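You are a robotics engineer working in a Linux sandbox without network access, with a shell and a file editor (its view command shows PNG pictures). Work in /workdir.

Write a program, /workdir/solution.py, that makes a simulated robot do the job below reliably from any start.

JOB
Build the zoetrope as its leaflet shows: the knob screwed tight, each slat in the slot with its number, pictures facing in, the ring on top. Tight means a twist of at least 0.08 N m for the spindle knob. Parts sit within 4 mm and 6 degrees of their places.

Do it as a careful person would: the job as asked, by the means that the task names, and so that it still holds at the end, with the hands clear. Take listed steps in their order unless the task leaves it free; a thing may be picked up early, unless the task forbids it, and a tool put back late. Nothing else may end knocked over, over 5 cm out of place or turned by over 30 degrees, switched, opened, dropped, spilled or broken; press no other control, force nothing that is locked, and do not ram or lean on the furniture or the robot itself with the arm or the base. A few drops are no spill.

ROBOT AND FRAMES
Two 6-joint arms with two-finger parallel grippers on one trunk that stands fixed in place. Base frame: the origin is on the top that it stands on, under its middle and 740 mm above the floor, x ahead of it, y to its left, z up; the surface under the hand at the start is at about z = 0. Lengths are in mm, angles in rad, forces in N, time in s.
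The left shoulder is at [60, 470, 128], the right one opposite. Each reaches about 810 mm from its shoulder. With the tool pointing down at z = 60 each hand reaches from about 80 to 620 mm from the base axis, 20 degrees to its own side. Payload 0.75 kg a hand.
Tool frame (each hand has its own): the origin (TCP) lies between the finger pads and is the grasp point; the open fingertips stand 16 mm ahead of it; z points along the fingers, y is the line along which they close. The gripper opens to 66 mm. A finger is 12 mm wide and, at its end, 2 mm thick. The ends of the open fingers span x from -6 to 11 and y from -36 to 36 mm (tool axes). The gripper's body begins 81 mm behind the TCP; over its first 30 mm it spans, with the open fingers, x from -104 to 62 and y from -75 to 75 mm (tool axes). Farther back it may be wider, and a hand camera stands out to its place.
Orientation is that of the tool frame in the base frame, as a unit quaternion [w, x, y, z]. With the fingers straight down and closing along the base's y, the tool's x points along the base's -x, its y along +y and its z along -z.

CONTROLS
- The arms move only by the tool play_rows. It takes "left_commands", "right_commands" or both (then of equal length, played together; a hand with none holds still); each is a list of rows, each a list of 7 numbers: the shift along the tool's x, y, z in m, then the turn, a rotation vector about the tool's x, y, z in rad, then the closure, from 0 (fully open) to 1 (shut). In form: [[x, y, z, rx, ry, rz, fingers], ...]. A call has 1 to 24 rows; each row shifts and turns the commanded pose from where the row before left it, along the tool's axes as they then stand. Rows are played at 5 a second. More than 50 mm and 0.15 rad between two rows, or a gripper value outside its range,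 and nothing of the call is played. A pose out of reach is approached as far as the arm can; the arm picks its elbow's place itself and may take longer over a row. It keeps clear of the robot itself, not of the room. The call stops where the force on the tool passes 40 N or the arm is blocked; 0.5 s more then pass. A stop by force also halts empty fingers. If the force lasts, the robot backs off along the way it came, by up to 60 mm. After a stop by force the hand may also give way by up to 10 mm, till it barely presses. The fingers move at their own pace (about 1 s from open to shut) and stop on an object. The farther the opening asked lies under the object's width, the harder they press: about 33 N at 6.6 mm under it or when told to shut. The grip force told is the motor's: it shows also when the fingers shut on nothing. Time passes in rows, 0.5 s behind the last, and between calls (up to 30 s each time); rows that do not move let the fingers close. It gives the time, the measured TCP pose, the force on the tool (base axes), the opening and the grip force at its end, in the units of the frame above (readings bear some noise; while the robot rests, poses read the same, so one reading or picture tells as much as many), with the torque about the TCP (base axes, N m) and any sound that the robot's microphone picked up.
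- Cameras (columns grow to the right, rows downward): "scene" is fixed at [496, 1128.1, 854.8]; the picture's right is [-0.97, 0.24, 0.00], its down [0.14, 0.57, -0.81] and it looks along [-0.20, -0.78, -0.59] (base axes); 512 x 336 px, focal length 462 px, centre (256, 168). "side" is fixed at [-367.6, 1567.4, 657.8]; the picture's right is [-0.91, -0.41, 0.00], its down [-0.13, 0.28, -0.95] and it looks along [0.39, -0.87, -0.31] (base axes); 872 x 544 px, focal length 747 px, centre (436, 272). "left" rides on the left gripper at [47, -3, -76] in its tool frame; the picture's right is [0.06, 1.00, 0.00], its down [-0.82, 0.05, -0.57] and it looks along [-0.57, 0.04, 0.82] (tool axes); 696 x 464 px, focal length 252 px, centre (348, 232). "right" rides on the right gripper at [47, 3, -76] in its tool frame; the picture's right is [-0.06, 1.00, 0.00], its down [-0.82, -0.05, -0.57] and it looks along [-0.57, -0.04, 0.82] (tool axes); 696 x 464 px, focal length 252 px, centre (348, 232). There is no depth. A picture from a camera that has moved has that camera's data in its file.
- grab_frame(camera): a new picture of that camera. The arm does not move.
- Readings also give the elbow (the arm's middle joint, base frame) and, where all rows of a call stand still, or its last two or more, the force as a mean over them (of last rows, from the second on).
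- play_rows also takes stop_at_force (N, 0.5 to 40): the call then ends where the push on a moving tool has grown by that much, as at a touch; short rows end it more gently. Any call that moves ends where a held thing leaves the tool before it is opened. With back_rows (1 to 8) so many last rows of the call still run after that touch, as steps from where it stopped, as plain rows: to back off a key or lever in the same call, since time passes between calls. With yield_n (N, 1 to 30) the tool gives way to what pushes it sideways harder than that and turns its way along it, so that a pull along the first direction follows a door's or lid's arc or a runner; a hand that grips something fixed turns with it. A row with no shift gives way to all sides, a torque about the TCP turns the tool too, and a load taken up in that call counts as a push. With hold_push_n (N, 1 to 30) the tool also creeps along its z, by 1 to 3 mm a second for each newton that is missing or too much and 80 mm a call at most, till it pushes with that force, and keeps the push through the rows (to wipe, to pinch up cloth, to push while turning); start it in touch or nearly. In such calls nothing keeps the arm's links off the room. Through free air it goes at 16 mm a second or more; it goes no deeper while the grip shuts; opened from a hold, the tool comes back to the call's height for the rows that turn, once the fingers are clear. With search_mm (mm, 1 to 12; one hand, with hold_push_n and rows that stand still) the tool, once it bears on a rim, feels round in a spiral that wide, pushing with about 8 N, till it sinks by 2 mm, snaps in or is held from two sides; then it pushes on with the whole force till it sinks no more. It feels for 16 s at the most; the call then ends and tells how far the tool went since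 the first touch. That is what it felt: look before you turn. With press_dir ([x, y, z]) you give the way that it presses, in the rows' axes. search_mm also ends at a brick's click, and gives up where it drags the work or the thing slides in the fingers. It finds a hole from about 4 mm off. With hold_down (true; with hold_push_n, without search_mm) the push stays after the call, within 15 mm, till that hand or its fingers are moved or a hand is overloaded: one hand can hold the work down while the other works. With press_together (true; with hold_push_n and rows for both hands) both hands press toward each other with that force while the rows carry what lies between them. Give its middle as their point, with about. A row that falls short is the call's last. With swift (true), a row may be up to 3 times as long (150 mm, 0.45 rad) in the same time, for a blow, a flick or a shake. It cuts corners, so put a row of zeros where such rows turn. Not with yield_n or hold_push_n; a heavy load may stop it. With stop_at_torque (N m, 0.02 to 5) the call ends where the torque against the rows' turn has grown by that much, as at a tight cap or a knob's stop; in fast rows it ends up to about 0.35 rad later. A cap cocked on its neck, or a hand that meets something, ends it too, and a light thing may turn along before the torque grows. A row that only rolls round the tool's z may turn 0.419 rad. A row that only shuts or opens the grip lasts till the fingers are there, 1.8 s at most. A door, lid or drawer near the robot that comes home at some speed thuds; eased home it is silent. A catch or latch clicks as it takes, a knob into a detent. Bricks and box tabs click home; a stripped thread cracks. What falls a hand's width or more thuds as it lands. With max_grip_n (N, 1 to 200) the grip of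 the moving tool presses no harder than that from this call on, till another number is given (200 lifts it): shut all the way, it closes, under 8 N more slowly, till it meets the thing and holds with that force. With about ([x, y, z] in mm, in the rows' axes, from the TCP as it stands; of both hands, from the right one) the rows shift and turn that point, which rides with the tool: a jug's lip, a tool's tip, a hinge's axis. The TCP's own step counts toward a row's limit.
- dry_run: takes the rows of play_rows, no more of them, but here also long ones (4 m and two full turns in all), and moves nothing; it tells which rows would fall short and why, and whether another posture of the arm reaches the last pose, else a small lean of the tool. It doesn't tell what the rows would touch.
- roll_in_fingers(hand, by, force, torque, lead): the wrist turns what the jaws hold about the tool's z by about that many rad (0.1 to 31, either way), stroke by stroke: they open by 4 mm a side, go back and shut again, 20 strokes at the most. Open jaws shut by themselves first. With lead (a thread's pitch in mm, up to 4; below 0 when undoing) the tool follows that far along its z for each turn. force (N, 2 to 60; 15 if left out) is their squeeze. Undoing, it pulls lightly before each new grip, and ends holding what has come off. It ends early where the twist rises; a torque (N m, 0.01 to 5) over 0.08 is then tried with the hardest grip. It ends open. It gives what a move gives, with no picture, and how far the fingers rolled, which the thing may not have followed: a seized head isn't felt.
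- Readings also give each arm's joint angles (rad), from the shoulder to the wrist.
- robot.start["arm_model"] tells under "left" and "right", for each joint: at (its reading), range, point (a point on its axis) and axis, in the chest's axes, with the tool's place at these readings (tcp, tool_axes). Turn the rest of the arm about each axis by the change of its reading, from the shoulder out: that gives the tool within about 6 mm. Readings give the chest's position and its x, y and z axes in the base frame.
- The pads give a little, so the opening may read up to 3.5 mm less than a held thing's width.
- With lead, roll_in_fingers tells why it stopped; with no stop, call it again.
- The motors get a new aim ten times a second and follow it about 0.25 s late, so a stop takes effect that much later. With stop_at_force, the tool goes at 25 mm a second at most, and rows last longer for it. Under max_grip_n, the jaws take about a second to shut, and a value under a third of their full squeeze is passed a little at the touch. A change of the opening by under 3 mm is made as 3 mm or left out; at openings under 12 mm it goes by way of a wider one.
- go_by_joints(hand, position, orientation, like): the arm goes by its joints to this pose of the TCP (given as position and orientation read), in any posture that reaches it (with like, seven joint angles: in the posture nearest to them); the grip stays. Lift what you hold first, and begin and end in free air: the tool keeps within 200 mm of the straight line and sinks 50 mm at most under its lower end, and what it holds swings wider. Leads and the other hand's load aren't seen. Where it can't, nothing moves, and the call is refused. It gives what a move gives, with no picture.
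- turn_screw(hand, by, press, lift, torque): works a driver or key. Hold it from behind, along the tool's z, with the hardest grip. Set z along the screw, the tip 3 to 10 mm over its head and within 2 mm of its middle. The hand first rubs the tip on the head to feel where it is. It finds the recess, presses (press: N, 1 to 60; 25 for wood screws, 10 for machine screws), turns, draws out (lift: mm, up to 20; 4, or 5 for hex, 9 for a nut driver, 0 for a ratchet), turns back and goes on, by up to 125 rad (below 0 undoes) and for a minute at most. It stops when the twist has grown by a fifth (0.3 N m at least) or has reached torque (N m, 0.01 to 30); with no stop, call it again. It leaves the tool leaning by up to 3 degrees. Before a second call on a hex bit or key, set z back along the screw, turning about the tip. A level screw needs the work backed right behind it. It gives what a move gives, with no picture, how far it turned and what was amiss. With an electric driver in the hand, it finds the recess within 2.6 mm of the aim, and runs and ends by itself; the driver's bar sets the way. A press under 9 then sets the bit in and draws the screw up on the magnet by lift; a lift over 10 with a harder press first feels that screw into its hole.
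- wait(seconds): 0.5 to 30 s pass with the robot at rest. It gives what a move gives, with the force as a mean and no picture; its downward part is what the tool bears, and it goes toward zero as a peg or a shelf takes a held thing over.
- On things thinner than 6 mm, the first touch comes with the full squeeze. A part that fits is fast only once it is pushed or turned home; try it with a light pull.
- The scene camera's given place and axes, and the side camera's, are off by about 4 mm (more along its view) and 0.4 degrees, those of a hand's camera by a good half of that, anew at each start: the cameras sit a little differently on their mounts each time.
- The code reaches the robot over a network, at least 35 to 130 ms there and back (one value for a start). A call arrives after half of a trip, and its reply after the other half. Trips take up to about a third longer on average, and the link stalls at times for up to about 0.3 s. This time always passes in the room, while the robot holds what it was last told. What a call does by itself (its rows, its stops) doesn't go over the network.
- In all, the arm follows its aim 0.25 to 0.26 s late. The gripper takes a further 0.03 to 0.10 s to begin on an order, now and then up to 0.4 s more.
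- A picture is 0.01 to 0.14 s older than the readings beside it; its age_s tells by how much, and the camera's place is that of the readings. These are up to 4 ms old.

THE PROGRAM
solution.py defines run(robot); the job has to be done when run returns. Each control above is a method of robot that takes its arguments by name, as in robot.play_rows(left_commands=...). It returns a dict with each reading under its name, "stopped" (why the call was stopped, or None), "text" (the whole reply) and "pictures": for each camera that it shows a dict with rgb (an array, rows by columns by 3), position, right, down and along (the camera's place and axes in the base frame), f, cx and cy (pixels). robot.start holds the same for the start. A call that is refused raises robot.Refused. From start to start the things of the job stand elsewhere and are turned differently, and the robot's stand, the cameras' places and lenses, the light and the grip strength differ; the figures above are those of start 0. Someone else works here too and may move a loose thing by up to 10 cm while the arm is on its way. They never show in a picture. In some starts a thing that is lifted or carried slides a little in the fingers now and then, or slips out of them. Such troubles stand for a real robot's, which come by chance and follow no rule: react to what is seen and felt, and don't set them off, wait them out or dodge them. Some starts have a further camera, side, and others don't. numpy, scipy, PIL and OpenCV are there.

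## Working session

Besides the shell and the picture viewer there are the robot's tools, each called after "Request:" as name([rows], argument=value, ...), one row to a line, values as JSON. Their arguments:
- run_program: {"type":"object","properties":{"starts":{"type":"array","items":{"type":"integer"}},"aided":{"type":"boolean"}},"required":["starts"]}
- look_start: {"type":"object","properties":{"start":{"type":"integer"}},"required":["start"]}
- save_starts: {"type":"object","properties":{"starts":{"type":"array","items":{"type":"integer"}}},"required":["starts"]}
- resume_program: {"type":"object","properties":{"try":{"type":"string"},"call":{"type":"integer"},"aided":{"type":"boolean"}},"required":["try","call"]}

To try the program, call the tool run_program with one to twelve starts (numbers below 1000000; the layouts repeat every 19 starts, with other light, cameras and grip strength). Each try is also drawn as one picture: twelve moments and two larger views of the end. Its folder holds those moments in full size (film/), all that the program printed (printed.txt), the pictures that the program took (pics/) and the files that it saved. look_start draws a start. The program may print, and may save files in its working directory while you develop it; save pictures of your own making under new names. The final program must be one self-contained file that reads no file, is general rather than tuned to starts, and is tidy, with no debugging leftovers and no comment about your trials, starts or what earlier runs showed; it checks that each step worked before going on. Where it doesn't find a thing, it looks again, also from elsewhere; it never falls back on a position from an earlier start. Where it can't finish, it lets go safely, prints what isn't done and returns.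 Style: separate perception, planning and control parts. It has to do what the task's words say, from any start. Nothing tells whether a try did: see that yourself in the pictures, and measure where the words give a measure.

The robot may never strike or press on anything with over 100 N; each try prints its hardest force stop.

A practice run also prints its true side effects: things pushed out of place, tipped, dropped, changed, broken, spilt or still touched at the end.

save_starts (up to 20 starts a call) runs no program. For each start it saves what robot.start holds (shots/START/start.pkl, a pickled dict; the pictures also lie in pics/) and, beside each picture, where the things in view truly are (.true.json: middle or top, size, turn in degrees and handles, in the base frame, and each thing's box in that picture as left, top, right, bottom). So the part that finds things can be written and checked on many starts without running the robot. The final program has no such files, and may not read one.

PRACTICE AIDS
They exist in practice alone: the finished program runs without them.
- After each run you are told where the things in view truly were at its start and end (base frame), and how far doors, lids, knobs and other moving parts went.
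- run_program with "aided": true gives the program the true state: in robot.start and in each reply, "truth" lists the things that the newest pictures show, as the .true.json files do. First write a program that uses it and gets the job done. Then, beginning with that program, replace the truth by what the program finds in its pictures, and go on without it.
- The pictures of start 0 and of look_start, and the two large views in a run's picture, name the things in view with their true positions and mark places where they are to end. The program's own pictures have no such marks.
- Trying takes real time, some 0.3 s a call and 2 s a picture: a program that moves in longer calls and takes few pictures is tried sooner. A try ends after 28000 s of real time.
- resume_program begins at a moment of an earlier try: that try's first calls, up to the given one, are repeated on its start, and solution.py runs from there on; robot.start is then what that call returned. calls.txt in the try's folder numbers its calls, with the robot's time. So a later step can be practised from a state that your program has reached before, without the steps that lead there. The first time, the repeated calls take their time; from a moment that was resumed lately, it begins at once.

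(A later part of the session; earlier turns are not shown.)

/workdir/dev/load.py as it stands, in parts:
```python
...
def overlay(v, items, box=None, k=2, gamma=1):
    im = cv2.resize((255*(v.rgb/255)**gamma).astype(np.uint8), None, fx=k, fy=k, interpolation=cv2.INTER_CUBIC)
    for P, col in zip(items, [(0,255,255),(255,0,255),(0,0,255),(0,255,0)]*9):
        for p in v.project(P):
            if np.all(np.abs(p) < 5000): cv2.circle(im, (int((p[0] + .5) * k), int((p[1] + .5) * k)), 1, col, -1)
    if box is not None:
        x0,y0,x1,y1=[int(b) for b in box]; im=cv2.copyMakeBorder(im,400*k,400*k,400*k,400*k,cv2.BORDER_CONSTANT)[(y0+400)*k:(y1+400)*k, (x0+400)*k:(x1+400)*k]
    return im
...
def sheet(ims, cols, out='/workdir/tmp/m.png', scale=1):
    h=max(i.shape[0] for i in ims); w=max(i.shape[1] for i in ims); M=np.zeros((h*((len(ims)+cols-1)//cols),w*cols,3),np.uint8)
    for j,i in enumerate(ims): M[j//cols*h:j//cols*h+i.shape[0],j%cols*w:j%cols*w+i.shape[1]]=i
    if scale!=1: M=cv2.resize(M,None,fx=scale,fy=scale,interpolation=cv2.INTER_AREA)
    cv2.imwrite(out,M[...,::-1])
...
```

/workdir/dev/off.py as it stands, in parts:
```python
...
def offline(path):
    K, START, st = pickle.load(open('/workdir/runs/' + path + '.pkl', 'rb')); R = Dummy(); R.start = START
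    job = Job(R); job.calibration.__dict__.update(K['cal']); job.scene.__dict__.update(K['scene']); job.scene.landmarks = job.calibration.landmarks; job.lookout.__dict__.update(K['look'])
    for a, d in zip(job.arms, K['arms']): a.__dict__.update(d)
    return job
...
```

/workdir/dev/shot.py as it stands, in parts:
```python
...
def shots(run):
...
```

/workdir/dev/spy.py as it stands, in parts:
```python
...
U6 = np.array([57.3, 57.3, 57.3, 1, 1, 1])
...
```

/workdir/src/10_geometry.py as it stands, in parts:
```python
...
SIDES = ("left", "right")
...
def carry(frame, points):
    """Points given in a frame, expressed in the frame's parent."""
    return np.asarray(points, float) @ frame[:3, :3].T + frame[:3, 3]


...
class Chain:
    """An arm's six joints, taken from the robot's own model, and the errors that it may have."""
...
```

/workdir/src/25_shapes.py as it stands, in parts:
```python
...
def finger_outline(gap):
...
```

View /workdir/runs/037_start113/film.png

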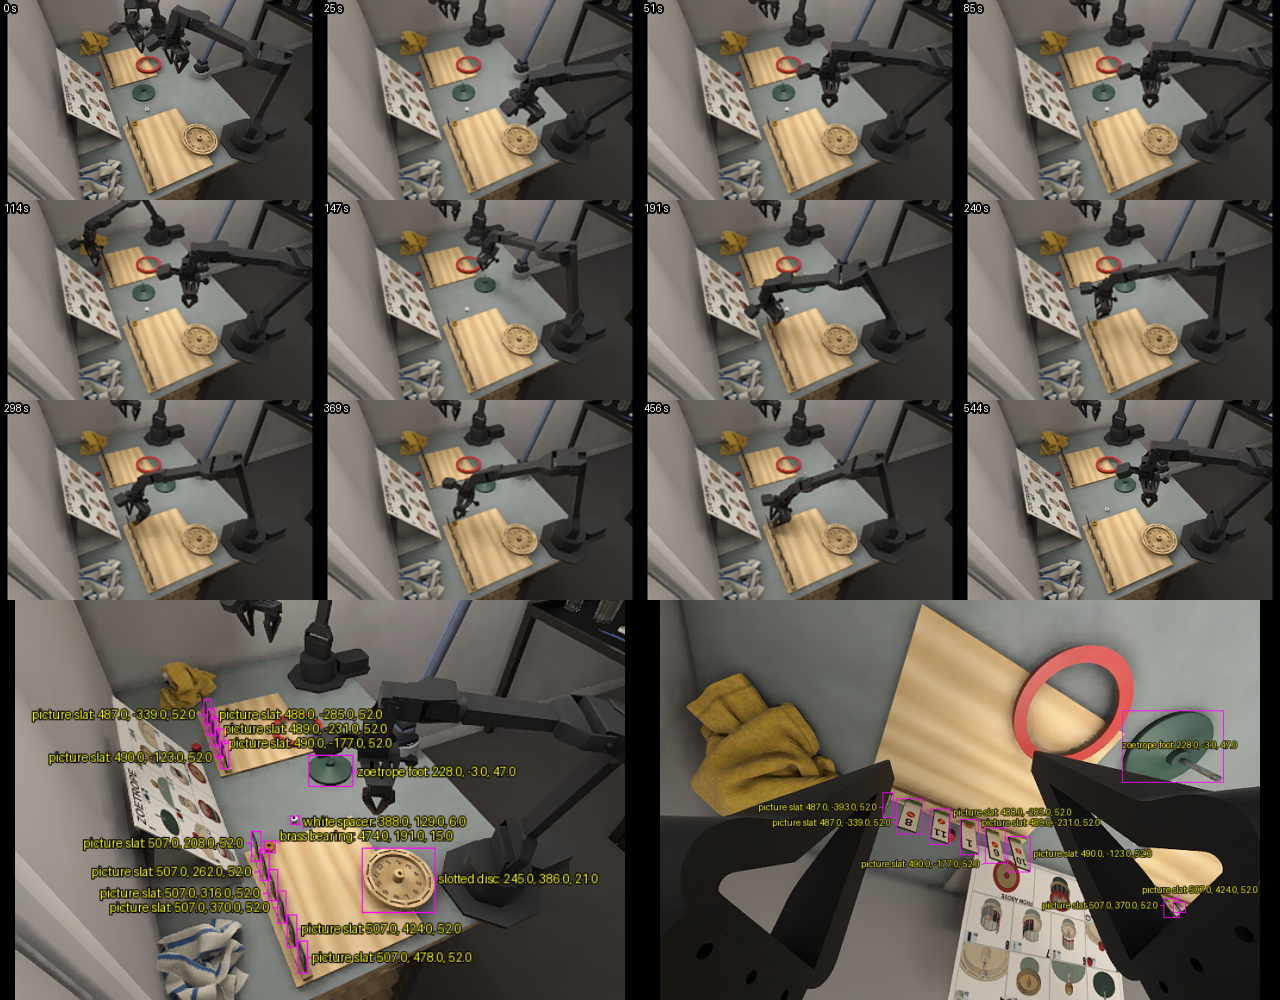

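```bash
cd /workdir; head -c 1500 runs/037_start113/moves.txt; echo; awk '$1>=130 && $1<=166' runs/037_start113/moves.txt | cut -c1-260; sed -n 1,200p runs/037_start113/out.txt | grep -n -E "bearing|board" | cut -c1-200 | head -40
```

```text
1 r 11 [ 297.7 -342.1  263. ] F [6.1 2.7 4.9] M [-0.2, 0.18, -0.01] gap 65.9 sum [ 111.6 -256.8  -19.2] [ -0.6  -0.9 -28.4] j [0.489, -0.298, 0.0, 1.768, 0.007, 1.66, -0.012] 
2 l 14 [163.8 146.9 320.1] F [ 2.1 -6.1  3.1] M [-0.1, 0.04, 0.0] gap 65.9 sum [  70.9 -111.6  -21.1] [ 7.  -9.3 72.1] j [1.264, -0.141, 0.0, 1.431, -0.007, 1.679, 0.005] 
4 l 7 [206.8 282.4 321.2] F [ 3.8 -4.9  3.3] M [-0.18, -0.19, 0.05] gap 65.9 sum [103.4  98.7  -2.5] [  0.2  20.3 -20.2] j [0.904, -0.251, 0.0, 1.534, 0.003, 2.023, -0.009] 
6 l 10 [247.5 453.2 320.6] F [ 5.8 -0.8  4.5] M [-0.06, 0.13, -0.05] gap 65.9 sum [ 54.6 170.5   8. ] [  4.9  -5.  -47.4] j [0.087, -0.459, 0.0, 1.703, 0.003, 1.981, 0.002] 
8 l 8 [461.2 470.8 315.4] F [-6.  -0.8 -3.2] M [0.05, 0.25, 0.03] gap 65.9 sum [-214.3   27.     7.6] [ -0.5 -14.4  -4.7] j [-0.002, 0.079, 0.0, 1.187, 0.0, 1.714, 0.002] 
10 l 8 [411.9 282.3 340. ] F [ 7.2 -4.7  7. ] M [0.08, 0.25, -0.04] gap 65.9 sum [   5.5 -196.9  -29.7] [  8.  -13.   27.5] j [0.492, -0.061, 0.0, 1.311, -0.003, 1.518, -0.003] 
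12 l 7 [336.2 379.5 240.6] F [ 5.8 -2.4  3.8] M [0.1, 0.2, -0.02] gap 65.9 sum [144.   59.4  41.6] [ -4.3 -10.4  -9.9] j [0.311, -0.588, 0.0, 2.166, 0.009, 0.995, -0.003] 
14 l 8 [255.2 378.3 187.9] F [-3.7  2.5 -4.7] M [-0.03, -0.3, 0.0] gap 65.9 sum [ 89. -30.  27.] [ 2.4 33.5  3.6] j [0.414, -0.464, 0.0, 2.154, 0.028, 1.459, 0.03] 
16 l 8 [252.4 383.1 162.5] F [ 5.  -3.8  2.6] M [0.16, 0.22, -0.02] gap 65.9 sum [ 6.   7.1 27. ] [ -1.2  -3.7 -34.3]
130 l 2 [468.8 190.7  25.6] F [-7.   4.2 14.7] M [0.46, 0.18, 0.06] gap 48.2 sum [ 0.1 -0.6  3.3] [ 0.2 -0.2  0.1] j [0.59, 0.599, 0.0, 1.372, 0.028, 1.169, -2.539] 
131 l 2 [469.1 190.4  25.4] F [-7.2  3.7 19.5] M [0.62, 0.17, 0.15] gap 48.2 sum [-0.4 -0.3  3. ] [ 0.2 -0.4 -0.2] j [0.59, 0.604, 0.0, 1.363, 0.028, 1.178, -2.532] 
132 l 1 [469.2 190.4  25.4] F [-3.2  1.5 17.9] M [0.59, 0.09, 0.16] gap 48.2 sum [-0.2 -0.1 -2.5] [-0.   0.  -0.2] j [0.59, 0.604, 0.0, 1.363, 0.028, 1.178, -2.532] 
133 l 2 [469.2 190.4  25.4] F [-2.8  1.1 17.2] M [0.58, 0.18, 0.14] gap 48.2 sum [0. 0. 0.] [0. 0. 0.] j [0.59, 0.604, 0.0, 1.363, 0.028, 1.176, -2.532] 
134 l 7 [468.7 191.5  56.7] F [ 1.1 -1.4 -6.2] M [-0.17, -0.19, 0.0] gap 47.8 sum [  3.4   3.5 -58.9] [-0.9  1.3  0.1] j [0.588, 0.578, 0.0, 1.3, 0.024, 1.29, -2.532] 
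135 l 2 [468.5 191.6  57.5] F [ 1.5 -2.7 -4.6] M [-0.15, -0.25, 0.04] gap 65.8 sum [0. 0. 0.] [0. 0. 0.] j [0.588, 0.576, 0.0, 1.299, 0.024, 1.293, -2.532] 
136 l 24 [450.  206.4  94.6] F [ 9.5 -5.6 -1.2] M [0.11, 0.27, 0.09] gap 65.8 sum [-57.4 -21.  -24.8] [ -15.3    0.9 -142. ] j [0.654, 0.251, 0.0, 1.738, -0.194, 0.833, 0.124] 
137 l 5 [455.2 198.9 103.2] F [ 8.4 -6.7 -1. ] M [0.08, 0.18, 0.05] gap 65.8 sum [-11.6  -3.1  -5.4] [  0.   -4.  -25.2] j [0.668, 0.234, 0.0, 1.754, -0.234, 0.771, 0.606] 
139 l 2 [454.9 198.8 103.4] F [ 8.7 -6.3 -0.7] M [0.11, 0.19, 0.05] gap 47.8 sum [0. 0. 0.] [0. 0. 0.] j [0.668, 0.232, 0.0, 1.754, -0.234, 0.77, 0.611] 
140 l 10 [478.7 190.9  66.5] F [-10.1   6.7  -0.9] M [-0.05, -0.22, 0.0] gap 47.8 sum [-9.2 -3.5 50.7] [-10.5  23.7 -42.7] j [0.579, 0.576, 0.0, 1.269, 0.021, 1.292, 1.115] 
142 l 3 [477.3 191.   31.6] F [ 1.  -0.3  2.3] M [0.11, 0.24, 0.04] gap 47.8 sum [ 2.3  3.4 39.3] [ 0.6 -0.4  0. ] j [0.581, 0.6, 0.0, 1.347, 0.024, 1.173, 1.117] 
143 l 3 [476.4 191.7  25.7] F [ 0.2 -0.9 10.2] M [0.35, 0.41, -0.01] gap 47.8 sum [ 0.2  1.3 10.8] [-1.2  0.5  0.2] j [0.581, 0.611, 0.0, 1.351, 0.023, 1.168, 1.117] 
144 l 2 [476.5 191.5  25.6] F [ 1.4 -0.2 17.8] M [0.5, 0.58, 0.02] gap 48.3 sum [0.2 0.8 4.1] [-0.3  0.1  0. ] j [0.581, 0.611, 0.0, 1.351, 0.023, 1.166, 1.117] 
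145 l 2 [476.5 191.4  25.6] F [-2.8  1.1 20.2] M [0.57, 0.64, -0.02] gap 48.3 sum [0.3 0.5 3.6] [-0.3  0.2 -0. ] j [0.581, 0.611, 0.0, 1.351, 0.023, 1.166, 1.117] 
146 l 1 [476.5 191.5  25.6] F [-9.1  6.2 15.9] M [0.18, 0.13, 0.03] gap 48.3 sum [-0.3 -0.7 -3.5] [ 0.4 -0.2  0. ] j [0.581, 0.611, 0.0, 1.349, 0.023, 1.168, 1.117] 
147 l 2 [476.5 191.4  25.6] F [-8.3  5.8 16.4] M [0.28, 0.18, 0.04] gap 48.3 sum [0. 0. 0.] [0. 0. 0.] j [0.581, 0.613, 0.0, 1.349, 0.023, 1.168, 1.117] 
148 l 7 [474.7 193.1  54.2] F [ 1.  -0.3 -6.1] M [-0.22, -0.17, 0.02] gap 47.8 sum [ -1.2  -4.1 -57.1] [ 1.2 -0.6  0.1] j [0.581, 0.588, 0.0, 1.292, 0.021, 1.279, 1.119] 
149 l 2 [475.5 192.6  58. ] F [ 8.3 -5.  -2.7] M [0.07, 0.16, 0.01] gap 65.8 sum [0. 0. 0.] [0. 0. 0.] j [0.581, 0.579, 0.0, 1.29, 0.021, 1.278, 1.119] 
150 l 15 [455.7 196.9 103.3] F [ 8.1 -7.3 -1.6] M [0.08, 0.21, 0.09] gap 65.8 sum [ 40.9   7.3 -53.3] [ 10.8 -23.4  42.6] j [0.672, 0.237, 0.0, 1.749, -0.239, 0.77, 0.607] 
152 l 2 [455.1 196.9 103.1] F [ 7.8 -6.9 -1. ] M [0.25, 0.14, 0.08] gap 47.8 sum [0. 0. 0.] [0. 0. 0.] j [0.672, 0.236, 0.0, 1.752, -0.237, 0.766, 0.6] 
153 l 24 [445.1 205.8  88.4] F [-7.9  6.  -1.6] M [-0.03, -0.21, -0.02] gap 47.8 sum [33.2  7.9 16.2] [ 16.3   7.4 137.2] j [0.593, 0.429, 0.0, 1.44, 0.019, 1.265, -2.018] 
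154 l 2 [471.8 187.9  66.3] F [-9.2  6.1 -0.5] M [-0.08, -0.28, -0.04] gap 47.8 sum [13.4 29.  21.2] [-0.  0. -0.] j [0.593, 0.56, 0.0, 1.295, 0.019, 1.279, -2.019] 
156 l 3 [470.2 187.1  32.2] F [ 0.9 -1.1  3.5] M [0.07, 0.23, 0.05] gap 47.8 sum [-3.5 -2.4 38.7] [-0.5  0.2 -0.4] j [0.595, 0.588, 0.0, 1.368, 0.021, 1.164, -2.004] 
157 l 3 [468.8 187.4  25.6] F [-9.2  5.7 10. ] M [0.13, -0.03, 0.03] gap 48.2 sum [ 0.8 -1.8 10.9] [ 1.2 -0.4  0. ] j [0.597, 0.6, 0.0, 1.368, 0.021, 1.162, -2.004] 
158 l 2 [469.  187.2  25.5] F [-9.   6.7 13.6] M [0.21, 0.01, 0.03] gap 48.2 sum [-0.7 -0.5  3.4] [ 0.3 -0.1  0. ] j [0.597, 0.606, 0.0, 1.361, 0.021, 1.171, -2.002] 
159 l 2 [469.1 187.1  25.3] F [-9.8  6.6 17.3] M [0.31, 0.02, 0.03] gap 48.5 sum [-0.1 -0.1  2.2] [ 0.5 -0.2 -0.1] j [0.597, 0.609, 0.0, 1.356, 0.021, 1.176, -2.002] 
160 l 1 [469.1 187.1  25.3] F [-9.1  6.  14.7] M [0.22, -0.02, 0.06] gap 48.3 sum [ 0.   0.1 -2.5] [-0.2  0.1  0. ] j [0.597, 0.609, 0.0, 1.354, 0.021, 1.18, -2.002] 
161 l 2 [469.1 187.1  25.3] F [-9.3  5.6 14.1] M [0.25, -0.03, 0.05] gap 48.3 sum [0. 0. 0.] [0. 0. 0.] j [0.597, 0.609, 0.0, 1.354, 0.021, 1.18, -2.002] 
162 l 7 [468.1 187.8  56.4] F [ 1.2 -2.  -5. ] M [-0.16, -0.19, -0.01] gap 47.8 sum [  1.1   4.1 -58.3] [-1.3  0.6  0.1] j [0.597, 0.581, 0.0, 1.293, 0.021, 1.29, -2.002] 
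163 l 2 [467.8 188.   57.4] F [ 2.2 -1.4 -6.2] M [-0.13, -0.23, 0.01] gap 65.8 sum [0. 0. 0.] [0. 0. 0.] j [0.597, 0.579, 0.0, 1.293, 0.021, 1.292, -2.002] 
164 l 24 [468.5 194.1 121.6] F [ 9.7 -8.1 -0.3] M [0.12, 0.23, 0.09] gap 65.8 sum [ 15.3 -10.3 -62.4] [ -16.4   -2.6 -112.7] j [0.656, 0.295, 0.0, 1.576, -0.19, 0.965, 0.113] 
165 l 5 [456.3 197.8 105.2] F [ 9.2 -5.6 -0.9] M [0.12, 0.23, 0.06] gap 65.8 sum [17.7 -3.3 11.3] [  0.8  -4.7 -24.7] j [0.668, 0.234, 0.0, 1.745, -0.23, 0.775, 0.595] 
53:  62   100  find bearing
55:  65   105   likeliest v30 bearing -> (0.83,[478.1 199.2   8.7]^0.2>0)
56:  65   105   recognise bearing [475.5 199.5   9. ] -> v30 est [478.1 199.1  14.7] ^0.2>0 true [472.0, 192.0, 15.0] ^0>-107.0
65:  70   114  KEPT bearing
66:  70   114  slip_on bearing
78:  95   152   pick bearing
79:  95   152    choose_grip bearing -> (L,[-3.4 -0.9 17.5]^180.0>15,48.00) tool [474.7 198.2  26.2]^0.2>-165
80:  98   159    refit v36 bearing -> True fit(0.67,52) d[-0.2  0.   0.  -2.1  0.1  0.4] est [476.  199.3  15.1] ^0.1>0 true [472.0, 192.0, 15.0] ^0>-107.0
82: 106   169    find bearing
84: 110   177     likeliest v37 bearing -> (0.85,[478.  199.2   8.8]^0.2>-0)
85: 110   177     recognise bearing [476.  199.3   9.1] -> v37 est [478.  199.2  14.8] ^0.2>-0 true [472.0, 192.0, 15.0] ^0>-107.0
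86: 110   177    choose_grip bearing -> (L,[ 3.4  0.9 17.5]^180.0>-165,48.00) tool [481.3 200.1  26.3]^0.2>15
87: 113   182    refit v38 bearing -> True fit(0.87,68) d[-0.  -0.  -0.  -0.9  0.3 -0.5] est [477.  199.6  14.3] ^0.2>-0 true [472.0, 192.0, 15.0] ^0>-107.0
89: 120   191    find bearing
91: 123   194     likeliest v39 bearing -> (0.82,[478.3 198.9   8.7]^0.1>-0)
92: 123   194     recognise bearing [477.1 199.6   8.3] -> v39 est [478.3 198.9  14.7] ^0.1>-0 true [473.0, 192.0, 15.0] ^0>-107.0
93: 123   194    choose_grip bearing -> (L,[-3.5 -0.  17.5]^180.0>0,48.00) tool [474.8 198.9  26.2]^0.1>-180
94: 127   204    refit v40 bearing -> True fit(0.85,67) d[-0.1  0.2 -0.  -1.8  0.6  0.3] est [476.5 199.5  15. ] ^0.3>-0 true [473.0, 192.0, 15.0] ^0>-107.0
96: 134   212    find bearing
98: 138   221     likeliest v41 bearing -> (0.83,[478.3 198.9   8.8]^0.1>-0)
99: 138   221     recognise bearing [476.5 199.5   9. ] -> v41 est [478.3 198.9  14.8] ^0.1>-0 true [473.0, 192.0, 15.0] ^0>-107.0
100: 138   221    choose_grip bearing -> (L,[ 3.   1.8 17.5]^180.0>-150,48.00) tool [481.3 200.7  26.3]^0.1>30
101: 141   226    refit v42 bearing -> True fit(0.84,65) d[ 0.  -0.1 -0.  -0.9  0.7 -0. ] est [477.4 199.6  14.8] ^0.1>-0 true [473.0, 192.0, 15.0] ^0>-107.0
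103: 148   235    find bearing
105: 151   240     likeliest v43 bearing -> (0.85,[478.5 198.9   8.7]^0.2>-0)
106: 151   240     recognise bearing [477.4 199.6   8.8] -> v43 est [478.5 198.9  14.7] ^0.2>-0 true [473.0, 192.0, 15.0] ^0>-107.0
107: 151   240    choose_grip bearing -> (L,[-3.  -1.8 17.5]^180.0>30,48.00) tool [475.5 197.1  26.2]^0.2>-150
108: 155   249    refit v44 bearing -> True fit(0.78,61) d[-0.1  0.1  0.  -1.8  0.4  0.4] est [476.7 199.3  15.2] ^0.1>0 true [473.0, 192.0, 15.0] ^0>-107.0
110: 162   258    find bearing
112: 166   267     likeliest v45 bearing -> (0.90,[478.5 198.9   8.8]^0.1>-0)
113: 166   267     recognise bearing [476.6 199.3   9.2] -> v45 est [478.5 198.9  14.8] ^0.1>-0 true [473.0, 192.0, 15.0] ^0>-107.0
114: 166   267    choose_grip bearing -> (L,[-1.2 -0.  19.4]^160.0>-180,48.00) tool [477.4 198.9  28.2]^19.9>0
115: 169   271    refit v46 bearing -> True fit(0.75,65) d[-0.1 -0.3  0.   0.4  0.6 -0.3] est [478.9 199.6  14.5] ^0.2>0 true [473.0, 192.0, 15.0] ^0>-107.0
117: 176   279    find bearing
119: 179   282     likeliest v47 bearing -> (0.86,[478.7 199.1   8.7]^0.2>-0)
120: 179   282     recognise bearing [478.9 199.5   8.5] -> v47 est [478.7 199.1  14.7] ^0.2>-0 true [473.0, 192.0, 15.0] ^0>-107.0
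121: 179   282    TROUBLE pick the bearing could not be taken
122: 179   282  EXC Trouble('the bearing could not be taken') [('mount', 2833), ('mount', 2657), ('slip_on', 2368), ('pick_upright', 2274), ('pick', 2231), ('take_hold', 2224)]
123: 179   282  slip_on bearing
126: 179   282   pick bearing
```

```bash
cd /workdir; cat dev/hooks.py; cat dev/spy.py; cat dev/shot.py dev/off.py
```

```text
for n in ('survey', 'study', 'find', 'confirm_base'): trace(Lookout, n, True)
trace(Lookout, 'read_racks', True, lambda r, s: sorted((k, v[:2, 3].round().tolist()) for k, v in s.scene.places.items() if k in NUMBERS))
trace(Lookout, 'sight', after=lambda r, s, v, n: f'{lastfit()} m{s.calibration.misfit:.0f} ' + both(n, s.scene.landmarks.get(n)) if r else lastfit())
trace(Lookout, 'candidates', nargs=0)
trace(Lookout, 'likeliest')
trace(Lookout, 'recognise', after=lambda r, s, n, *a: both(n, s.scene.frame(n)))
trace(Lookout, 'refit', after=lambda r, s, v, n: lastfit() + ' ' + both(n, s.scene.frame(n)))
trace(Lookout, 'check_load', after=lambda r, s, a, *o: lastfit() + ' slid ' + str(twist_between(a.as_taken, a.in_hand) * U6) + both(a.load, a.load_frame))
trace(Lookout, 'check_slat_face', after=lambda r, s, a: lastfit() + ' ' + both(a.load, a.load_frame))
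trace(Lookout, 'fit_at_seat', after=lambda r, s, v, n: lastfit() + ' ' + both(n, ST['fit'].pose))
trace(None, 'choose_grip', after=lambda r, p, n: 'tool ' + brief(p.scene.frame(n) @ r.hold @ pose(axes=np.diag([-1, 1, -1]))))
trace(None, 'choose_centring')
for n in ('pick', 'put_down', 'put_aside', 'bring_foot_near', 'slip_on', 'check_seat', 'start_knob', 'tighten_knob', 'insert_slat', 'lay_ring', 'centre_ring', 'bring_slot_round'): trace(Fitter, n, True)
trace(Fitter, 'close_on', nargs=2, after=lambda r, s, a, t, w: f'gap {a.gap} off {twist_between(t, a.tool) * U6}')
trace(Fitter, 'swing_round')
_settle = Arm.settle
def settle(self, tool, tol, point=(0, 0, 0), *a, **k):
    n = ST['calls']; r = _settle(self, tool, tol, point, *a, **k)
    if not r: say('settle failed', ST['calls'] - n, twist_between(tool @ pose(point), self.tool @ pose(point)) * U6)
    return r
Arm.settle = settle
_lower = Arm.lower
def lower(self, depth, *a, **k):
    z = self.tool[2, 3]; r = _lower(self, depth, *a, **k)
    if self.load: say('lower %.1f went %.1f' % (depth, z - self.tool[2, 3]), self.load_frame[:3, 3] - JOB.scene.axis, 'gap', self.gap)
    return r
Arm.lower = lower
trace(Arm, 'feel_round', after=lambda r, a, w: a.load_frame[:3, 3] - JOB.scene.axis)
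trace(Arm, 'roll', after=lambda r, a, *x: 'j5 %.2f z %.1f mz %.2f' % (a.joints[5], a.tool[2, 3], a.moment[2]))
_attempt = Job.attempt
def attempt(self, step, *a):
    def traced(*a):
        try: return step(*a)
        except Exception as e:
            say('EXC', repr(e), [(f.name, f.lineno) for f in traceback.extract_tb(e.__traceback__) if f.name not in ('w', 'traced')]); raise
    return _attempt(self, traced, *a)
Job.attempt = attempt
trace(Lookout, 'cloths_in', nargs=0)
trace(Lookout, 'cloth_near')
trace(None, 'choose_cloth_way', nargs=4)
for n in ('carry_cloth', 'take_cloth_off', 'put_cloth_back'): trace(Fitter, n, True, nargs=5)
trace(Fitter, 'lay_cloth', nargs=3)
trace(None, 'way_to_better_site')
_read_dial = read_dial
def read_dial(view, disc):
    a = _read_dial(view, disc)
    if a is None or abs(a) > 2.5 * DEG: say('dial', brief(view), a and round(a / DEG, 1))
    return a


import pickle, traceback, time, sys, os
np.set_printoptions(precision=1, suppress=True, linewidth=220)
OUT = open('out.txt', 'w'); MOV = open('moves.txt', 'w')
U6 = np.array([57.3, 57.3, 57.3, 1, 1, 1])
ST = dict(calls=0, t=0.0, pics=0, depth=0)
SHOTS = []
def say(*a): print(f"{ST['calls']:4d} {ST['t']:5.0f} " + ' ' * ST['depth'], *a, file=OUT, flush=True)
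class Spy:
    def __init__(s, robot):
        s.robot = robot; s.start = robot.start; s.Refused = robot.Refused
    def __getattr__(s, n):
        def f(**k):
            r = getattr(s.robot, n)(**k); ST['calls'] += 1; ST['t'] = r.get('t', ST['t']); ST['reply'] = {a: b for a, b in r.items() if a != 'pictures'}
            if n == 'grab_frame': ST['pics'] += 1; ST['truth'] = r.get('truth'); ST['raw'] = r['pictures'][k['camera']]['rgb']
            if n == 'play_rows':
                sd = 'left' if 'left_commands' in k else 'right'; rows = np.array(k[sd + '_commands'])
                print(ST['calls'], sd[0], len(rows), np.array(r[sd + '_position']), 'F', np.array(r[sd + '_contact_force']), 'M', r[sd + '_moment'], 'gap', r[sd + '_finger_gap'], 'sum', rows[:, :3].sum(0) * 1000, rows[:, 3:6].sum(0) * 57.3, 'j', r[sd + '_joint angles'], {a: b for a, b in k.items() if 'commands' not in a} or '', file=MOV, flush=True)
            if r.get('stopped'): say('STOPPED', r['stopped'][:150])
            return r
        return f
def brief(x):
    if isinstance(x, Arm): return x.side[0].upper()
    if isinstance(x, View): return 'v%s' % getattr(x, 'id', '')
    if isinstance(x, Fit): return 'fit(%.2f,%d)' % (x.share, x.count)
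    if isinstance(x, np.ndarray): return str(x[:3, 3]) + '^%.1f>%.0f' % (tilt_of(x) / DEG, heading(x[:3, 0]) / DEG) if x.shape == (4, 4) else str(x) if x.size < 7 else '.'
    if isinstance(x, (tuple, list)): return '(' + ','.join(map(brief, x[:5])) + ')'
    if isinstance(x, (float, np.floating)): return '%.2f' % x
    return str(x) if x is None or isinstance(x, (str, int, bool, np.bool_)) else ''
def trace(owner, name, enter=False, after=None, nargs=3):
    g = globals() if owner is None else None; f = g[name] if g else getattr(owner, name)
    def w(*a, **k):
        head = name + ' ' + ' '.join(filter(None, map(brief, a[:nargs])))
        if enter: say(head); ST['depth'] += 1
        try: r = f(*a, **k)
        except Trouble as e:
            if not getattr(e, 'said', 0): say('TROUBLE', name, e); e.said = 1
            raise
        finally: ST['depth'] -= enter
        if after: say(head, '->', brief(r), after(r, *a))
        elif not enter: say(head, '->', brief(r))
        return r
    if g: g[name] = w
    else: setattr(owner, name, w)
def true_of(name, near=None):
    T = [t for t in ST.get('truth') or [] if t['name'].endswith(' slat' if name in NUMBERS else ' ' + name)]
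    if not T: return ''
    t = min(T, key=lambda t: length(np.array(t['centre']) - near)) if near is not None else T[0]
    return f"true {t['centre']} ^{t['tilt']}>{t['yaw']}"
def centre(name, F): return carry(F, Z * {'foot': 47.5, 'disc': 13, 'ring': 8, 'knob': 8.0, 'bearing': 6, 'spacer': 6}.get(name, 42.5))
def both(name, F): return '' if F is None else f'est {centre(name, F)} ^{tilt_of(F) / DEG:.1f}>{heading(F[:3, 0]) / DEG:.0f} ' + true_of(name, centre(name, F))
_look = Arm.look
def look(self):
    v = _look(self); v.id = ST['pics']; os.makedirs('v', exist_ok=True); cv2.imwrite('v/%d.jpg' % v.id, np.clip(v.rgb, 0, 255).astype(np.uint8)[..., ::-1], [cv2.IMWRITE_JPEG_QUALITY, 97])
    SHOTS.append(dict(id=v.id, side=v.side, camera=v.camera, tool=v.tool, gap=v.gap, focal=v.focal, centre=v.centre, truth=ST['truth'], load=self.load, as_taken=self.as_taken, in_hand=self.in_hand, things=JOB.scene.things(), mounted=list(JOB.scene.mounted), boards=dict(JOB.scene.boards), joints=v.joints, read=v.read))
    return v
Arm.look = look
_best = best_fit
def best_fit(*a, **k):
    ST['fit'] = _best(*a, **k); ST['moved'] = twist_between(a[2], ST['fit'].pose) * U6; return ST['fit']
lastfit = lambda: brief(ST.get('fit')) + ' d' + str(ST.get('moved'))
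exec(open('/workdir/dev/hooks.py').read())
def keep(name):
    JOB.robot = None
    for a in JOB.arms: a.robot = None
    pickle.dump((dict(cal=JOB.calibration.__dict__, scene={k: v for k, v in JOB.scene.__dict__.items() if k != 'landmarks'}, look={k: v for k, v in JOB.lookout.__dict__.items() if k not in ('calibration', 'scene', 'planner', 'mover', 'calibrate_mount')},
                      arms=[{k: v for k, v in a.__dict__.items() if k not in ('robot', 'calibration', 'chain')} for a in JOB.arms], chains=None) | dict(cal={k: v for k, v in JOB.calibration.__dict__.items() if k != 'chains'}), START, {k: ST[k] for k in ('calls', 'pics')}), open(f'k_{name}.pkl', 'wb'))
    JOB.robot = ROBOT
    for a in JOB.arms: a.robot = ROBOT
    say('KEPT', name)
def restore(path):
    global START
    K, START, st = pickle.load(open('/workdir/runs/' + path + '.pkl', 'rb')); ROBOT.start = START; ST.update(st)
    job = Job(ROBOT); job.calibration.__dict__.update(K['cal']); job.scene.__dict__.update(K['scene']); job.scene.landmarks = job.calibration.landmarks; job.lookout.__dict__.update(K['look'])
    for a, d in zip(job.arms, K['arms']): a.__dict__.update(d)
    job.prepare = lambda: None; job.lookout.calibrate_mount = lambda *a: None; START['pictures'] = dict(left=0, right=0); job.fitter.last_arm = job.arms[1]
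    return job
_mount = Job.mount
def mount(self, name):
    if RESUME and name in self.scene.mounted and name not in ST.setdefault('begun', set()): return
    ST.setdefault('begun', set()).add(name)
    if not os.path.exists(f'k_{name}.pkl'): keep(name)
    return _mount(self, name)
Job.mount = mount
RESUME = None
_run, _Job = run, Job
def run(robot):
    global JOB, ROBOT, START, Job
    ROBOT = Spy(robot); START = {k: v for k, v in robot.start.items() if k != 'pictures'}
    JOB = restore(RESUME) if RESUME else Job(ROBOT)
    Job = lambda robot: JOB
    try: _run(ROBOT)
    except Exception as e:
        say('CRASH', repr(e), [(f.name, f.lineno) for f in traceback.extract_tb(e.__traceback__) if f.name not in ('w', 'run')])
    finally:
        Job = _Job; keep('end'); say('END', JOB.scene.mounted, 'cpu', round(time.process_time())); pickle.dump(SHOTS, open('shots.pkl', 'wb'))
exec(open('/workdir/dev/load.py').read())
U6 = np.array([57.3, 57.3, 57.3, 1, 1, 1])
def shots(run):
    V = {}
    for d in pickle.load(open(f'/workdir/runs/{run}/shots.pkl', 'rb')): V[d['id']] = d
    def get(i):
        d = V[i]; rgb = cv2.imread(f'/workdir/runs/{run}/v/{i}.jpg')[..., ::-1]
        v = View(dict(rgb=rgb, f=d['focal'], cx=d['centre'][0] + .5, cy=d['centre'][1] + .5), d['camera']); v.__dict__.update(d)
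        return v.without(carry(v.tool, h) for h in finger_hulls(v.gap))
    get.all = V
    return get
def truth(v, name): return [t for t in v.truth or [] if t['name'].endswith(name)]
if __name__ == '__main__' and len(__import__('sys').argv) > 2 and __import__('sys').argv[0].endswith('shot.py'):
    import sys; ims = []
    for a in sys.argv[1:]:
        if not a.isdigit(): g = shots(a); continue
        v = g(int(a)); items = []
        if v.load: items.append(carry(v.tool @ v.in_hand, np.concatenate(bodies(v.load))))
        else: items.append(np.zeros((1, 3)))
        items.append(np.concatenate([carry(f, b) for n, f in v.things.items() for b in bodies(n)]) if v.things else np.zeros((1, 3)))
        im = overlay(v, items, k=1); cv2.putText(im, a, (5, 20), 0, .7, (255, 255, 0), 2); ims.append(im)
    sheet(ims, min(len(ims), 2 if len(ims) < 5 else 3), scale=1 if len(ims) < 5 else 0.75)
exec(open('/workdir/dev/shot.py').read())
class Dummy: Refused = KeyError
def offline(path):
    K, START, st = pickle.load(open('/workdir/runs/' + path + '.pkl', 'rb')); R = Dummy(); R.start = START
    job = Job(R); job.calibration.__dict__.update(K['cal']); job.scene.__dict__.update(K['scene']); job.scene.landmarks = job.calibration.landmarks; job.lookout.__dict__.update(K['look'])
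    for a, d in zip(job.arms, K['arms']): a.__dict__.update(d)
    return job
def put(arm, tool):
    arm.joints = arm.joints_for(tool); arm.read = arm.chain.forward(arm.joints)
```

```bash
cd /workdir; sed -n 1,82p runs/037_start113/out.txt | cut -c1-250; grep -h -E "recognise|refit" runs/035_start113/out.txt | head -8 | cut -c1-220
```

```text
   0     0  survey 
  13    18   sight v1 disc -> False None dNone
  13    18   dial v2 300.0
  13    18   sight v2 disc -> True fit(0.99,492) d[ -0.6  -5.2   0.2   2.6   1.  -12.9] m4 est [229.2 394.1  18.1] ^5.1>-63 true [244.0, 388.0, 21.0] ^6>-154.0
  13    18   sight v3 disc -> True fit(1.00,494) d[ -0.7   0.1  -0.    5.4 -10.6  -0.7] m2 est [241.8 387.8  17.5] ^5.9>-65 true [244.0, 388.0, 21.0] ^6>-154.0
  13    18   sight v4 disc -> False fit(0.00,0) d[0. 0. 0. 0. 0. 0.]
  13    18   sight v5 disc -> False fit(0.00,0) d[0. 0. 0. 0. 0. 0.]
  13    18   sight v6 disc -> False fit(0.00,0) d[0. 0. 0. 0. 0. 0.]
  13    18   sight v1 foot -> False fit(0.70,102) d[ 0.1  0.1  0.1 11.4 -9.3 -1.1]
  13    18   sight v2 foot -> True fit(0.94,152) d[ 0.1  0.3 -0.2 -5.2 -5.1 -3.5] m1 est [359.5   9.1  47.5] ^0.0>0 true [360.0, 9.0, 47.0] ^0>-111.0
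  13    18   sight v3 foot -> True fit(0.91,88) d[ 0.1 -0.1  0.   1.1  0.  -1.5] m1 est [359.6   8.8  47.5] ^0.0>0 true [360.0, 9.0, 47.0] ^0>-111.0
  13    18   sight v4 foot -> False fit(0.00,0) d[0. 0. 0. 0. 0. 0.]
  13    18   sight v5 foot -> True fit(0.94,131) d[-0.1 -0.2 -0.1  3.8 -0.7  1.9] m5 est [362.3   8.9  47.5] ^0.0>0 true [360.0, 9.0, 47.0] ^0>-111.0
  13    18   sight v6 foot -> True fit(0.97,125) d[-0.1  0.1  0.1  4.  -0.8  1.9] m7 est [365.9  11.1  47.5] ^0.0>-0 true [360.0, 9.0, 47.0] ^0>-111.0
  13    18   study L disc
  15    23    sight v7 disc -> True fit(0.99,459) d[ 0.2 -0.1 -0.4  2.3 -0.3  0.8] m9 est [244.1 387.5  19.6] ^6.2>-64 true [244.0, 388.0, 21.0] ^6>-154.0
  17    25    sight v8 disc -> True fit(0.98,415) d[ 0.1 -0.4 -0.1  3.1  1.2  0.2] m32 est [244.5 386.8  19.5] ^6.2>-64 true [244.0, 388.0, 21.0] ^6>-154.0
  19    29    sight v9 disc -> True fit(0.99,430) d[-0.   0.1  0.  -2.3  0.6 -0.1] m18 est [245.  389.9  20.1] ^6.3>-64 true [244.0, 388.0, 21.0] ^6>-154.0
  21    32    sight v10 disc -> True fit(0.99,448) d[ 0.1 -0.  -0.   0.3 -0.3  0.2] m0 est [245.  389.9  20.1] ^6.3>-64 true [244.0, 388.0, 21.0] ^6>-154.0
  23    34    sight v11 disc -> True fit(0.98,415) d[-0.  -0.  -0.   2.   1.  -0.1] m7 est [244.9 389.8  20.1] ^6.3>-64 true [244.0, 388.0, 21.0] ^6>-154.0
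  25    38    sight v12 disc -> True fit(1.00,439) d[ 0.  -0.2 -0.  -0.3  0.  -0.1] m2 est [244.8 389.9  20.1] ^6.3>-64 true [244.0, 388.0, 21.0] ^6>-154.0
  25    38   study L foot
  27    42    sight v13 foot -> True fit(0.86,136) d[-0.2 -0.  -0.2  0.  -1.6  0.6] m1 est [367.   11.3  47.5] ^0.0>-0 true [360.0, 9.0, 47.0] ^0>-111.0
  29    44    sight v14 foot -> True fit(0.80,115) d[-0.   0.   0.   0.8  0.3  0.2] m3 est [367.5  11.4  47.5] ^0.0>-0 true [360.0, 9.0, 47.0] ^0>-111.0
  31    48    sight v15 foot -> True fit(0.89,136) d[-0.  -0.1 -0.  -0.6 -1.2 -0. ] m5 est [367.   11.1  47.5] ^0.0>-0 true [360.0, 9.0, 47.0] ^0>-111.0
  44    66   sight v16 disc -> False fit(0.31,156) d[  0.4   3.1  -2.4  -7.1 -13.1   2.7]
  44    66   sight v17 disc -> False fit(0.30,6) d[-0.7 -0.  -0.4  5.6 -6.1 -9. ]
  44    66   sight v18 disc -> False fit(0.00,0) d[0. 0. 0. 0. 0. 0.]
  44    66   sight v19 disc -> False fit(0.00,0) d[0. 0. 0. 0. 0. 0.]
  44    66   sight v20 disc -> False fit(0.00,0) d[0. 0. 0. 0. 0. 0.]
  44    66   sight v21 disc -> False fit(0.00,0) d[0. 0. 0. 0. 0. 0.]
  44    66   sight v16 foot -> True fit(0.99,79) d[-1.2 -3.4  2.  22.1  3.6  6.2] m7 est [369.2  13.1  47.5] ^0.0>-0 true [360.0, 9.0, 47.0] ^0>-111.0
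  44    66   sight v17 foot -> True fit(0.98,159) d[ -1.4  -0.6   2.4 -12.2  -4.2  -5.1] m8 est [368.6  13.4  47.5] ^0.0>0 true [360.0, 9.0, 47.0] ^0>-111.0
  44    66   sight v18 foot -> True fit(0.97,154) d[-0.5  0.   0.2 -2.  -1.9 -4.5] m4 est [368.3  13.4  47.5] ^0.0>-0 true [360.0, 9.0, 47.0] ^0>-111.0
  44    66   sight v19 foot -> False fit(0.00,0) d[0. 0. 0. 0. 0. 0.]
  44    66   sight v20 foot -> True fit(0.96,112) d[ 0.1 -0.1  0.1 -1.1  0.7  1.2] m3 est [368.3  13.7  47.5] ^0.0>-0 true [360.0, 9.0, 47.0] ^0>-111.0
  44    66   sight v21 foot -> True fit(0.97,112) d[ 0.1 -0.   0.  -0.2  0.6  1.2] m1 est [368.1  13.6  47.5] ^0.0>-0 true [360.0, 9.0, 47.0] ^0>-111.0
  44    66   study R foot
  46    71    sight v22 foot -> True fit(0.87,138) d[-0.  -0.2 -0.1 -1.7 -0.2 -0. ] m3 est [367.4  13.3  47.5] ^0.0>-0 true [360.0, 9.0, 47.0] ^0>-111.0
  48    73    sight v23 foot -> True fit(0.83,120) d[ 0.  -0.1 -0.   0.2 -0.3 -0.1] m2 est [367.3  13.3  47.5] ^0.0>-0 true [360.0, 9.0, 47.0] ^0>-111.0
  50    75    sight v24 foot -> True fit(0.88,131) d[ 0.1 -0.   0.  -0.1  0.4  0.2] m1 est [367.2  13.3  47.5] ^0.0>-0 true [360.0, 9.0, 47.0] ^0>-111.0
  50    75   candidates  -> ([ 258.5 -186.     9. ])
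  50    75   candidates  -> ([475.5 199.5   9. ],[459.  214.5   9. ],[489.  184.5   0. ],[466.5 181.5   0. ],[495. 210.   9.])
  50    75   candidates  -> ([394.5 135.    0. ],[610.5 456.    0. ],[651.  463.5   0. ],[613.5 351.    0. ],[712.5 475.5   0. ])
  50    75   candidates  -> ([ 555. -240.    0.],[ 540.  -256.5    0. ],[ 562.5 -261.     0. ])
  50    75   cloths_in  -> ([673.3 406.2   0. ],[ 496.4 -537.3    0. ])
  50    75  read_racks 
  60    97  read_racks  -> None [(1, [496.0, -228.0]), (2, [507.0, 379.0]), (3, [492.0, -391.0]), (4, [509.0, 217.0]), (5, [506.0, 487.0]), (6, [497.0, -174.0]), (7, [508.0, 325.0]), (8, [493.0, -337.0]), (9, [506.0, 434.0]), (10, [498.0, -120.0]), (
  60    97  find ring
  62   100   candidates  -> ([ 250.5 -182.     9. ])
  62   100   likeliest v29 ring -> (0.99,[ 256.7 -187.4   10.6]^0.5>0)
  62   100   recognise ring [ 258.5 -186.     9. ] -> v29 est [ 256.7 -187.5   18.6] ^0.5>0 
  62   100  find bearing
  65   105   candidates  -> ([477.  199.5   9. ],[492. 186.   0.],[462. 186.   0.],[498. 207.   9.],[460.5 214.5   9. ])
  65   105   likeliest v30 bearing -> (0.83,[478.1 199.2   8.7]^0.2>0)
  65   105   recognise bearing [475.5 199.5   9. ] -> v30 est [478.1 199.1  14.7] ^0.2>0 true [472.0, 192.0, 15.0] ^0>-107.0
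  65   105  find spacer
  67   108   candidates  -> ([393. 135.   0.],[532.5 253.5   9. ],[546.  268.5   0. ],[532.5 190.5   9. ])
  67   108   likeliest v31 spacer -> (0.94,[393.7 135.   -0.1]^0.2>0)
  67   108   recognise spacer [394.5 135.    0. ] -> v31 est [393.7 135.    5.9] ^0.2>0 true [388.0, 129.0, 6.0] ^0>0.0
  67   108  find knob
  70   114   candidates  -> ([ 555.  -241.5    0. ],[ 538.5 -256.5    0. ],[ 571.5 -256.5    0. ],[ 537. -228.    0.],[ 571.5 -226.5    0. ])
  70   114   likeliest v32 knob -> (0.84,[ 555.6 -241.9   -0.1]^0.8>0)
  70   114   recognise knob [ 555. -240.    0.] -> v32 est [ 555.7 -241.9    7.9] ^0.8>0 
  70   114  KEPT bearing
  70   114  slip_on bearing
  70   114   bring_foot_near 
  70   114    way_to_better_site  -> ([235.   0.   0.])
  70   114    way_to_better_site  -> ([235.   0.   0.])
  70   114    choose_grip foot -> (L,[ 0.7 -1.3 70.6]^166.0>120,29.74) tool [368.   12.   70.6]^14.0>-60
  74   123    sight v33 foot -> True fit(0.91,125) d[-0.  -0.   0.  -0.2 -0.1 -0.2] m2 est [367.1  13.3  47.5] ^0.0>-0 true [360.0, 9.0, 47.0] ^0>-111.0
  74   123    refit v33 foot -> True fit(0.91,125) d[-0.  -0.   0.  -0.2 -0.1 -0.2] est [367.1  13.3  47.5] ^0.0>-0 true [360.0, 9.0, 47.0] ^0>-111.0
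  78   128    close_on L -> True gap 7.7 off [ 0.  -0.3 -0.2  0.7 -0.6 -0.5]
  78   128    way_to_better_site  -> ([235.   0.   0.])
  90   147    study L foot
  93   150     sight v34 foot -> True fit(0.81,131) d[-0.   0.   0.  -0.1  0.2 -0. ] m0 est [234.3   0.   47.5] ^0.0>-0 true [228.0, -3.0, 47.0] ^0>-95.0
  95   152     sight v35 foot -> True fit(0.80,121) d[-0.   0.1  0.   0.2 -0.3 -0. ] m2 est [234.4  -0.1  47.5] ^0.0>-0 true [228.0, -3.0, 47.0] ^0>-95.0
  95   152   pick bearing
  95   152    choose_grip bearing -> (L,[-3.4 -0.9 17.5]^180.0>15,48.00) tool [474.7 198.2  26.2]^0.2>-165
  98   159    refit v36 bearing -> True fit(0.67,52) d[-0.2  0.   0.  -2.1  0.1  0.4] est [476.  199.3  15.1] ^0.1>0 true [472.0, 192.0, 15.0] ^0>-107.0
 106   169    close_on L -> False gap 47.8 off [ 0.2  0.5  0.6  1.6 -0.9 38.5]
 106   169    find bearing
  56    92   recognise ring [ 260.5 -187.     9. ] -> v26 est [ 257.9 -188.8   18.9] ^0.4>0 
  59    97   recognise bearing [477. 198.   9.] -> v27 est [481.9 197.1  14.8] ^0.3>0 true [472.0, 192.0, 15.0] ^0>-107.0
  61   100   recognise spacer [394.5 133.5   0. ] -> v28 est [395.9 132.6   5.9] ^0.1>0 true [388.0, 129.0, 6.0] ^0>0.0
  64   106   recognise knob [ 556.5 -241.5    0. ] -> v29 est [ 556.2 -243.6    7.9] ^0.7>-0 
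  68   116    refit v30 foot -> True fit(0.90,123) d[-0.  -0.1  0.   0.3 -0.5 -0.3] est [368.5  12.   47.5] ^0.0>-0 true [360.0, 9.0, 47.0] ^0>-111.0
  94   151    refit v33 bearing -> True fit(0.95,73) d[ 0.1 -0.1 -0.  -2.   2.4 -0.9] est [479.9 199.5  13.9] ^0.2>-0 true [472.0, 192.0, 15.0] ^0>-107.0
 106   164     recognise bearing [479.8 199.5   7.9] -> v34 est [480.8 197.5  14.8] ^0.1>0 true [473.0, 192.0, 15.0] ^0>-107.0
 109   169    refit v35 bearing -> True fit(0.91,70) d[-0.1  0.   0.  -0.9  2.1 -0.8] est [480.  199.6  14. ] ^0.1>0 true [473.0, 192.0, 15.0] ^0>-107.0
```

```bash
cd /workdir; cat dev/load.py; cat > tmp/a.py <<'E'
exec(open('/workdir/dev/off.py').read())
import glob
for run in sorted(glob.glob('runs/037_*'))+['runs/035_start113']:
    job = offline(run[5:] + '/k_bearing')
    print(run[5:], *[(job.calibration.errors[s][Chain.MOUNT]*U6).round(1) for s in SIDES], (job.calibration.errors['left'][:6]*57.3).round(1))
E
python tmp/a.py
```

```text
import os, glob, pickle
os.environ['OMP_NUM_THREADS']='1'; os.environ['OPENBLAS_NUM_THREADS']='1'
for _f in sorted(glob.glob('/workdir/src/*.py')): exec(compile(open(_f).read(), _f, 'exec'))
np.set_printoptions(precision=2, suppress=True, linewidth=220)
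def overlay(v, items, box=None, k=2, gamma=1):
    im = cv2.resize((255*(v.rgb/255)**gamma).astype(np.uint8), None, fx=k, fy=k, interpolation=cv2.INTER_CUBIC)
    for P, col in zip(items, [(0,255,255),(255,0,255),(0,0,255),(0,255,0)]*9):
        for p in v.project(P):
            if np.all(np.abs(p) < 5000): cv2.circle(im, (int((p[0] + .5) * k), int((p[1] + .5) * k)), 1, col, -1)
    if box is not None:
        x0,y0,x1,y1=[int(b) for b in box]; im=cv2.copyMakeBorder(im,400*k,400*k,400*k,400*k,cv2.BORDER_CONSTANT)[(y0+400)*k:(y1+400)*k, (x0+400)*k:(x1+400)*k]
    return im
def around(v,p,r): u=np.clip(v.project(p),-100,800).astype(int); return (u[0]-r,u[1]-r,u[0]+r,u[1]+r)
def sheet(ims, cols, out='/workdir/tmp/m.png', scale=1):
    h=max(i.shape[0] for i in ims); w=max(i.shape[1] for i in ims); M=np.zeros((h*((len(ims)+cols-1)//cols),w*cols,3),np.uint8)
    for j,i in enumerate(ims): M[j//cols*h:j//cols*h+i.shape[0],j%cols*w:j%cols*w+i.shape[1]]=i
    if scale!=1: M=cv2.resize(M,None,fx=scale,fy=scale,interpolation=cv2.INTER_AREA)
    cv2.imwrite(out,M[...,::-1])
def pts(shape,T,v): return placed(shape(carry(inverse(T),v.eye)),T).points
def load_log(run): return pickle.load(open(f'/workdir/runs/{run}/log.pkl','rb'))
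class Replay:
    def __init__(s,L): s.start=L[0][2]
    def grab_frame(s,**k): return s.next
def views_of(run):
    L=load_log(run); st=L[0][2]; C=Calibration({s:Chain(st['arm_model'][s],pose(st['chest position'])) for s in SIDES}); R=Replay(L); A={s:Arm(R,s,C) for s in SIDES}; V=[]; tr=st.get('truth')
    for i,(n,k,r,tag) in enumerate(L):
        if 'left_position' in r:
            for a in A.values(): a.take(r)
        if n=='grab_frame' and k['camera'] in SIDES:
            R.next=r; v=A[k['camera']].look(); v.truth=r.get('truth'); v.call=i; v.tag=tag; V.append(v)
    return st,C,V
037_start109 [-0.  -0.1  0.   0.5 -1.   1. ] [-0.1  0.1  0.   2.2 -1.3  3.6] [-0.4 -0.1 -0.2  0.2  2.2 -0.3]
037_start113 [-0.1  0.  -0.1  2.4  3.9  5.9] [-0.1 -0.   0.1  2.  -1.1 -0.3] [-0.4 -0.   0.3 -1.1 -0.4 -1.4]
037_start114 [-0.2  0.1  0.   2.4  0.4 -2.2] [ 0.1 -0.1  0.  -0.5 -1.1  2.3] [ 0.1  0.2  0.2 -1.5 -0.3 -1. ]
037_start116 [ 0.1 -0.2 -0.   1.  -1.8  1.7] [-0.1  0.   0.   2.2 -1.1  0.4] [ 0.1 -0.2 -0.  -0.2  0.3  2.9]
037_start117 [ 0.1  0.1  0.   2.4 -0.1  2.7] [-0.   0.1  0.  -0.1  1.  -1.4] [-0.8  0.2 -0.   0.2  0.1 -0.7]
037_start121 [ 0.1 -0.1 -0.   3.9 -1.6 -3. ] [-0.1  0.1  0.  -0.3 -2.1  0.3] [-0.3  0.  -0.2 -0.1  1.8  1.5]
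037_start122 [-0.1 -0.  -0.1 -2.8  0.1  7.6] [-0.   0.   0.   1.2 -0.5 -1.1] [-0.7  0.  -0.3  0.3 -1.   2. ]
037_start123 [ 0.  -0.  -0.   2.7 -0.7 -2.9] [-0.1  0.1 -0.  -1.6  0.5 -1.9] [ 1.2 -0.   0.3 -5.9  0.1  1.3]
037_start124 [ 0.1  0.  -0.   2.2 -0.9 -0.6] [-0.1  0.1 -0.   0.1  0.3 -1.2] [ 0.1 -0.1  0.2 -2.6  0.3  1. ]
037_start125 [-0.1 -0.  -0.   1.1 -0.7 -0.3] [-0.  -0.2 -0.   0.6 -2.7  0.5] [ 0.4  0.2 -0.1  0.1 -0.6  1.6]
037_start129 [ 0.2 -0.2  0.   1.  -1.   3. ] [0.  0.  0.1 2.4 1.2 0.3] [-0.7 -0.5 -0.1  0.9 -0.7 -0.3]
037_start131 [ 0.1  0.  -0.   0.9  0.4 -1.2] [ 0.2  0.1  0.   4.   0.5 -1.1] [-0.9  0.1 -0.2  2.4  1.1  1.7]
035_start113 [-0.1  0.2 -0.   0.3  2.   7.5] [-0.1  0.1  0.1  1.9 -1.1 -0.3] [-0.6 -0.3  0.  -1.2 -0.2 -1.4]
```

```bash
cd /workdir; ls runs/037_start113/pics | head -5; cat > tmp/a.py <<'E'
exec(open('/workdir/dev/off.py').read())
import sys
ims=[]
for run,ids in (('037_start113',(1,30,36)),('037_start122',(1,7,30))):
    g=shots(run)
    for i in ids:
        v=g(i)
        P=carry(v.tool, finger_outline(v.gap).points)
        im=overlay(v,[P],box=(198,170,498,400),k=2,gamma=0.6); cv2.putText(im,f'{run} {i} {v.side} {v.gap}',(5,20),0,.6,(255,255,0),2); ims.append(im)
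sheet(ims,3)
E
python tmp/a.py
```

```text
000_left.json
000_left.png
000_right.json
000_right.png
000_scene.json
```

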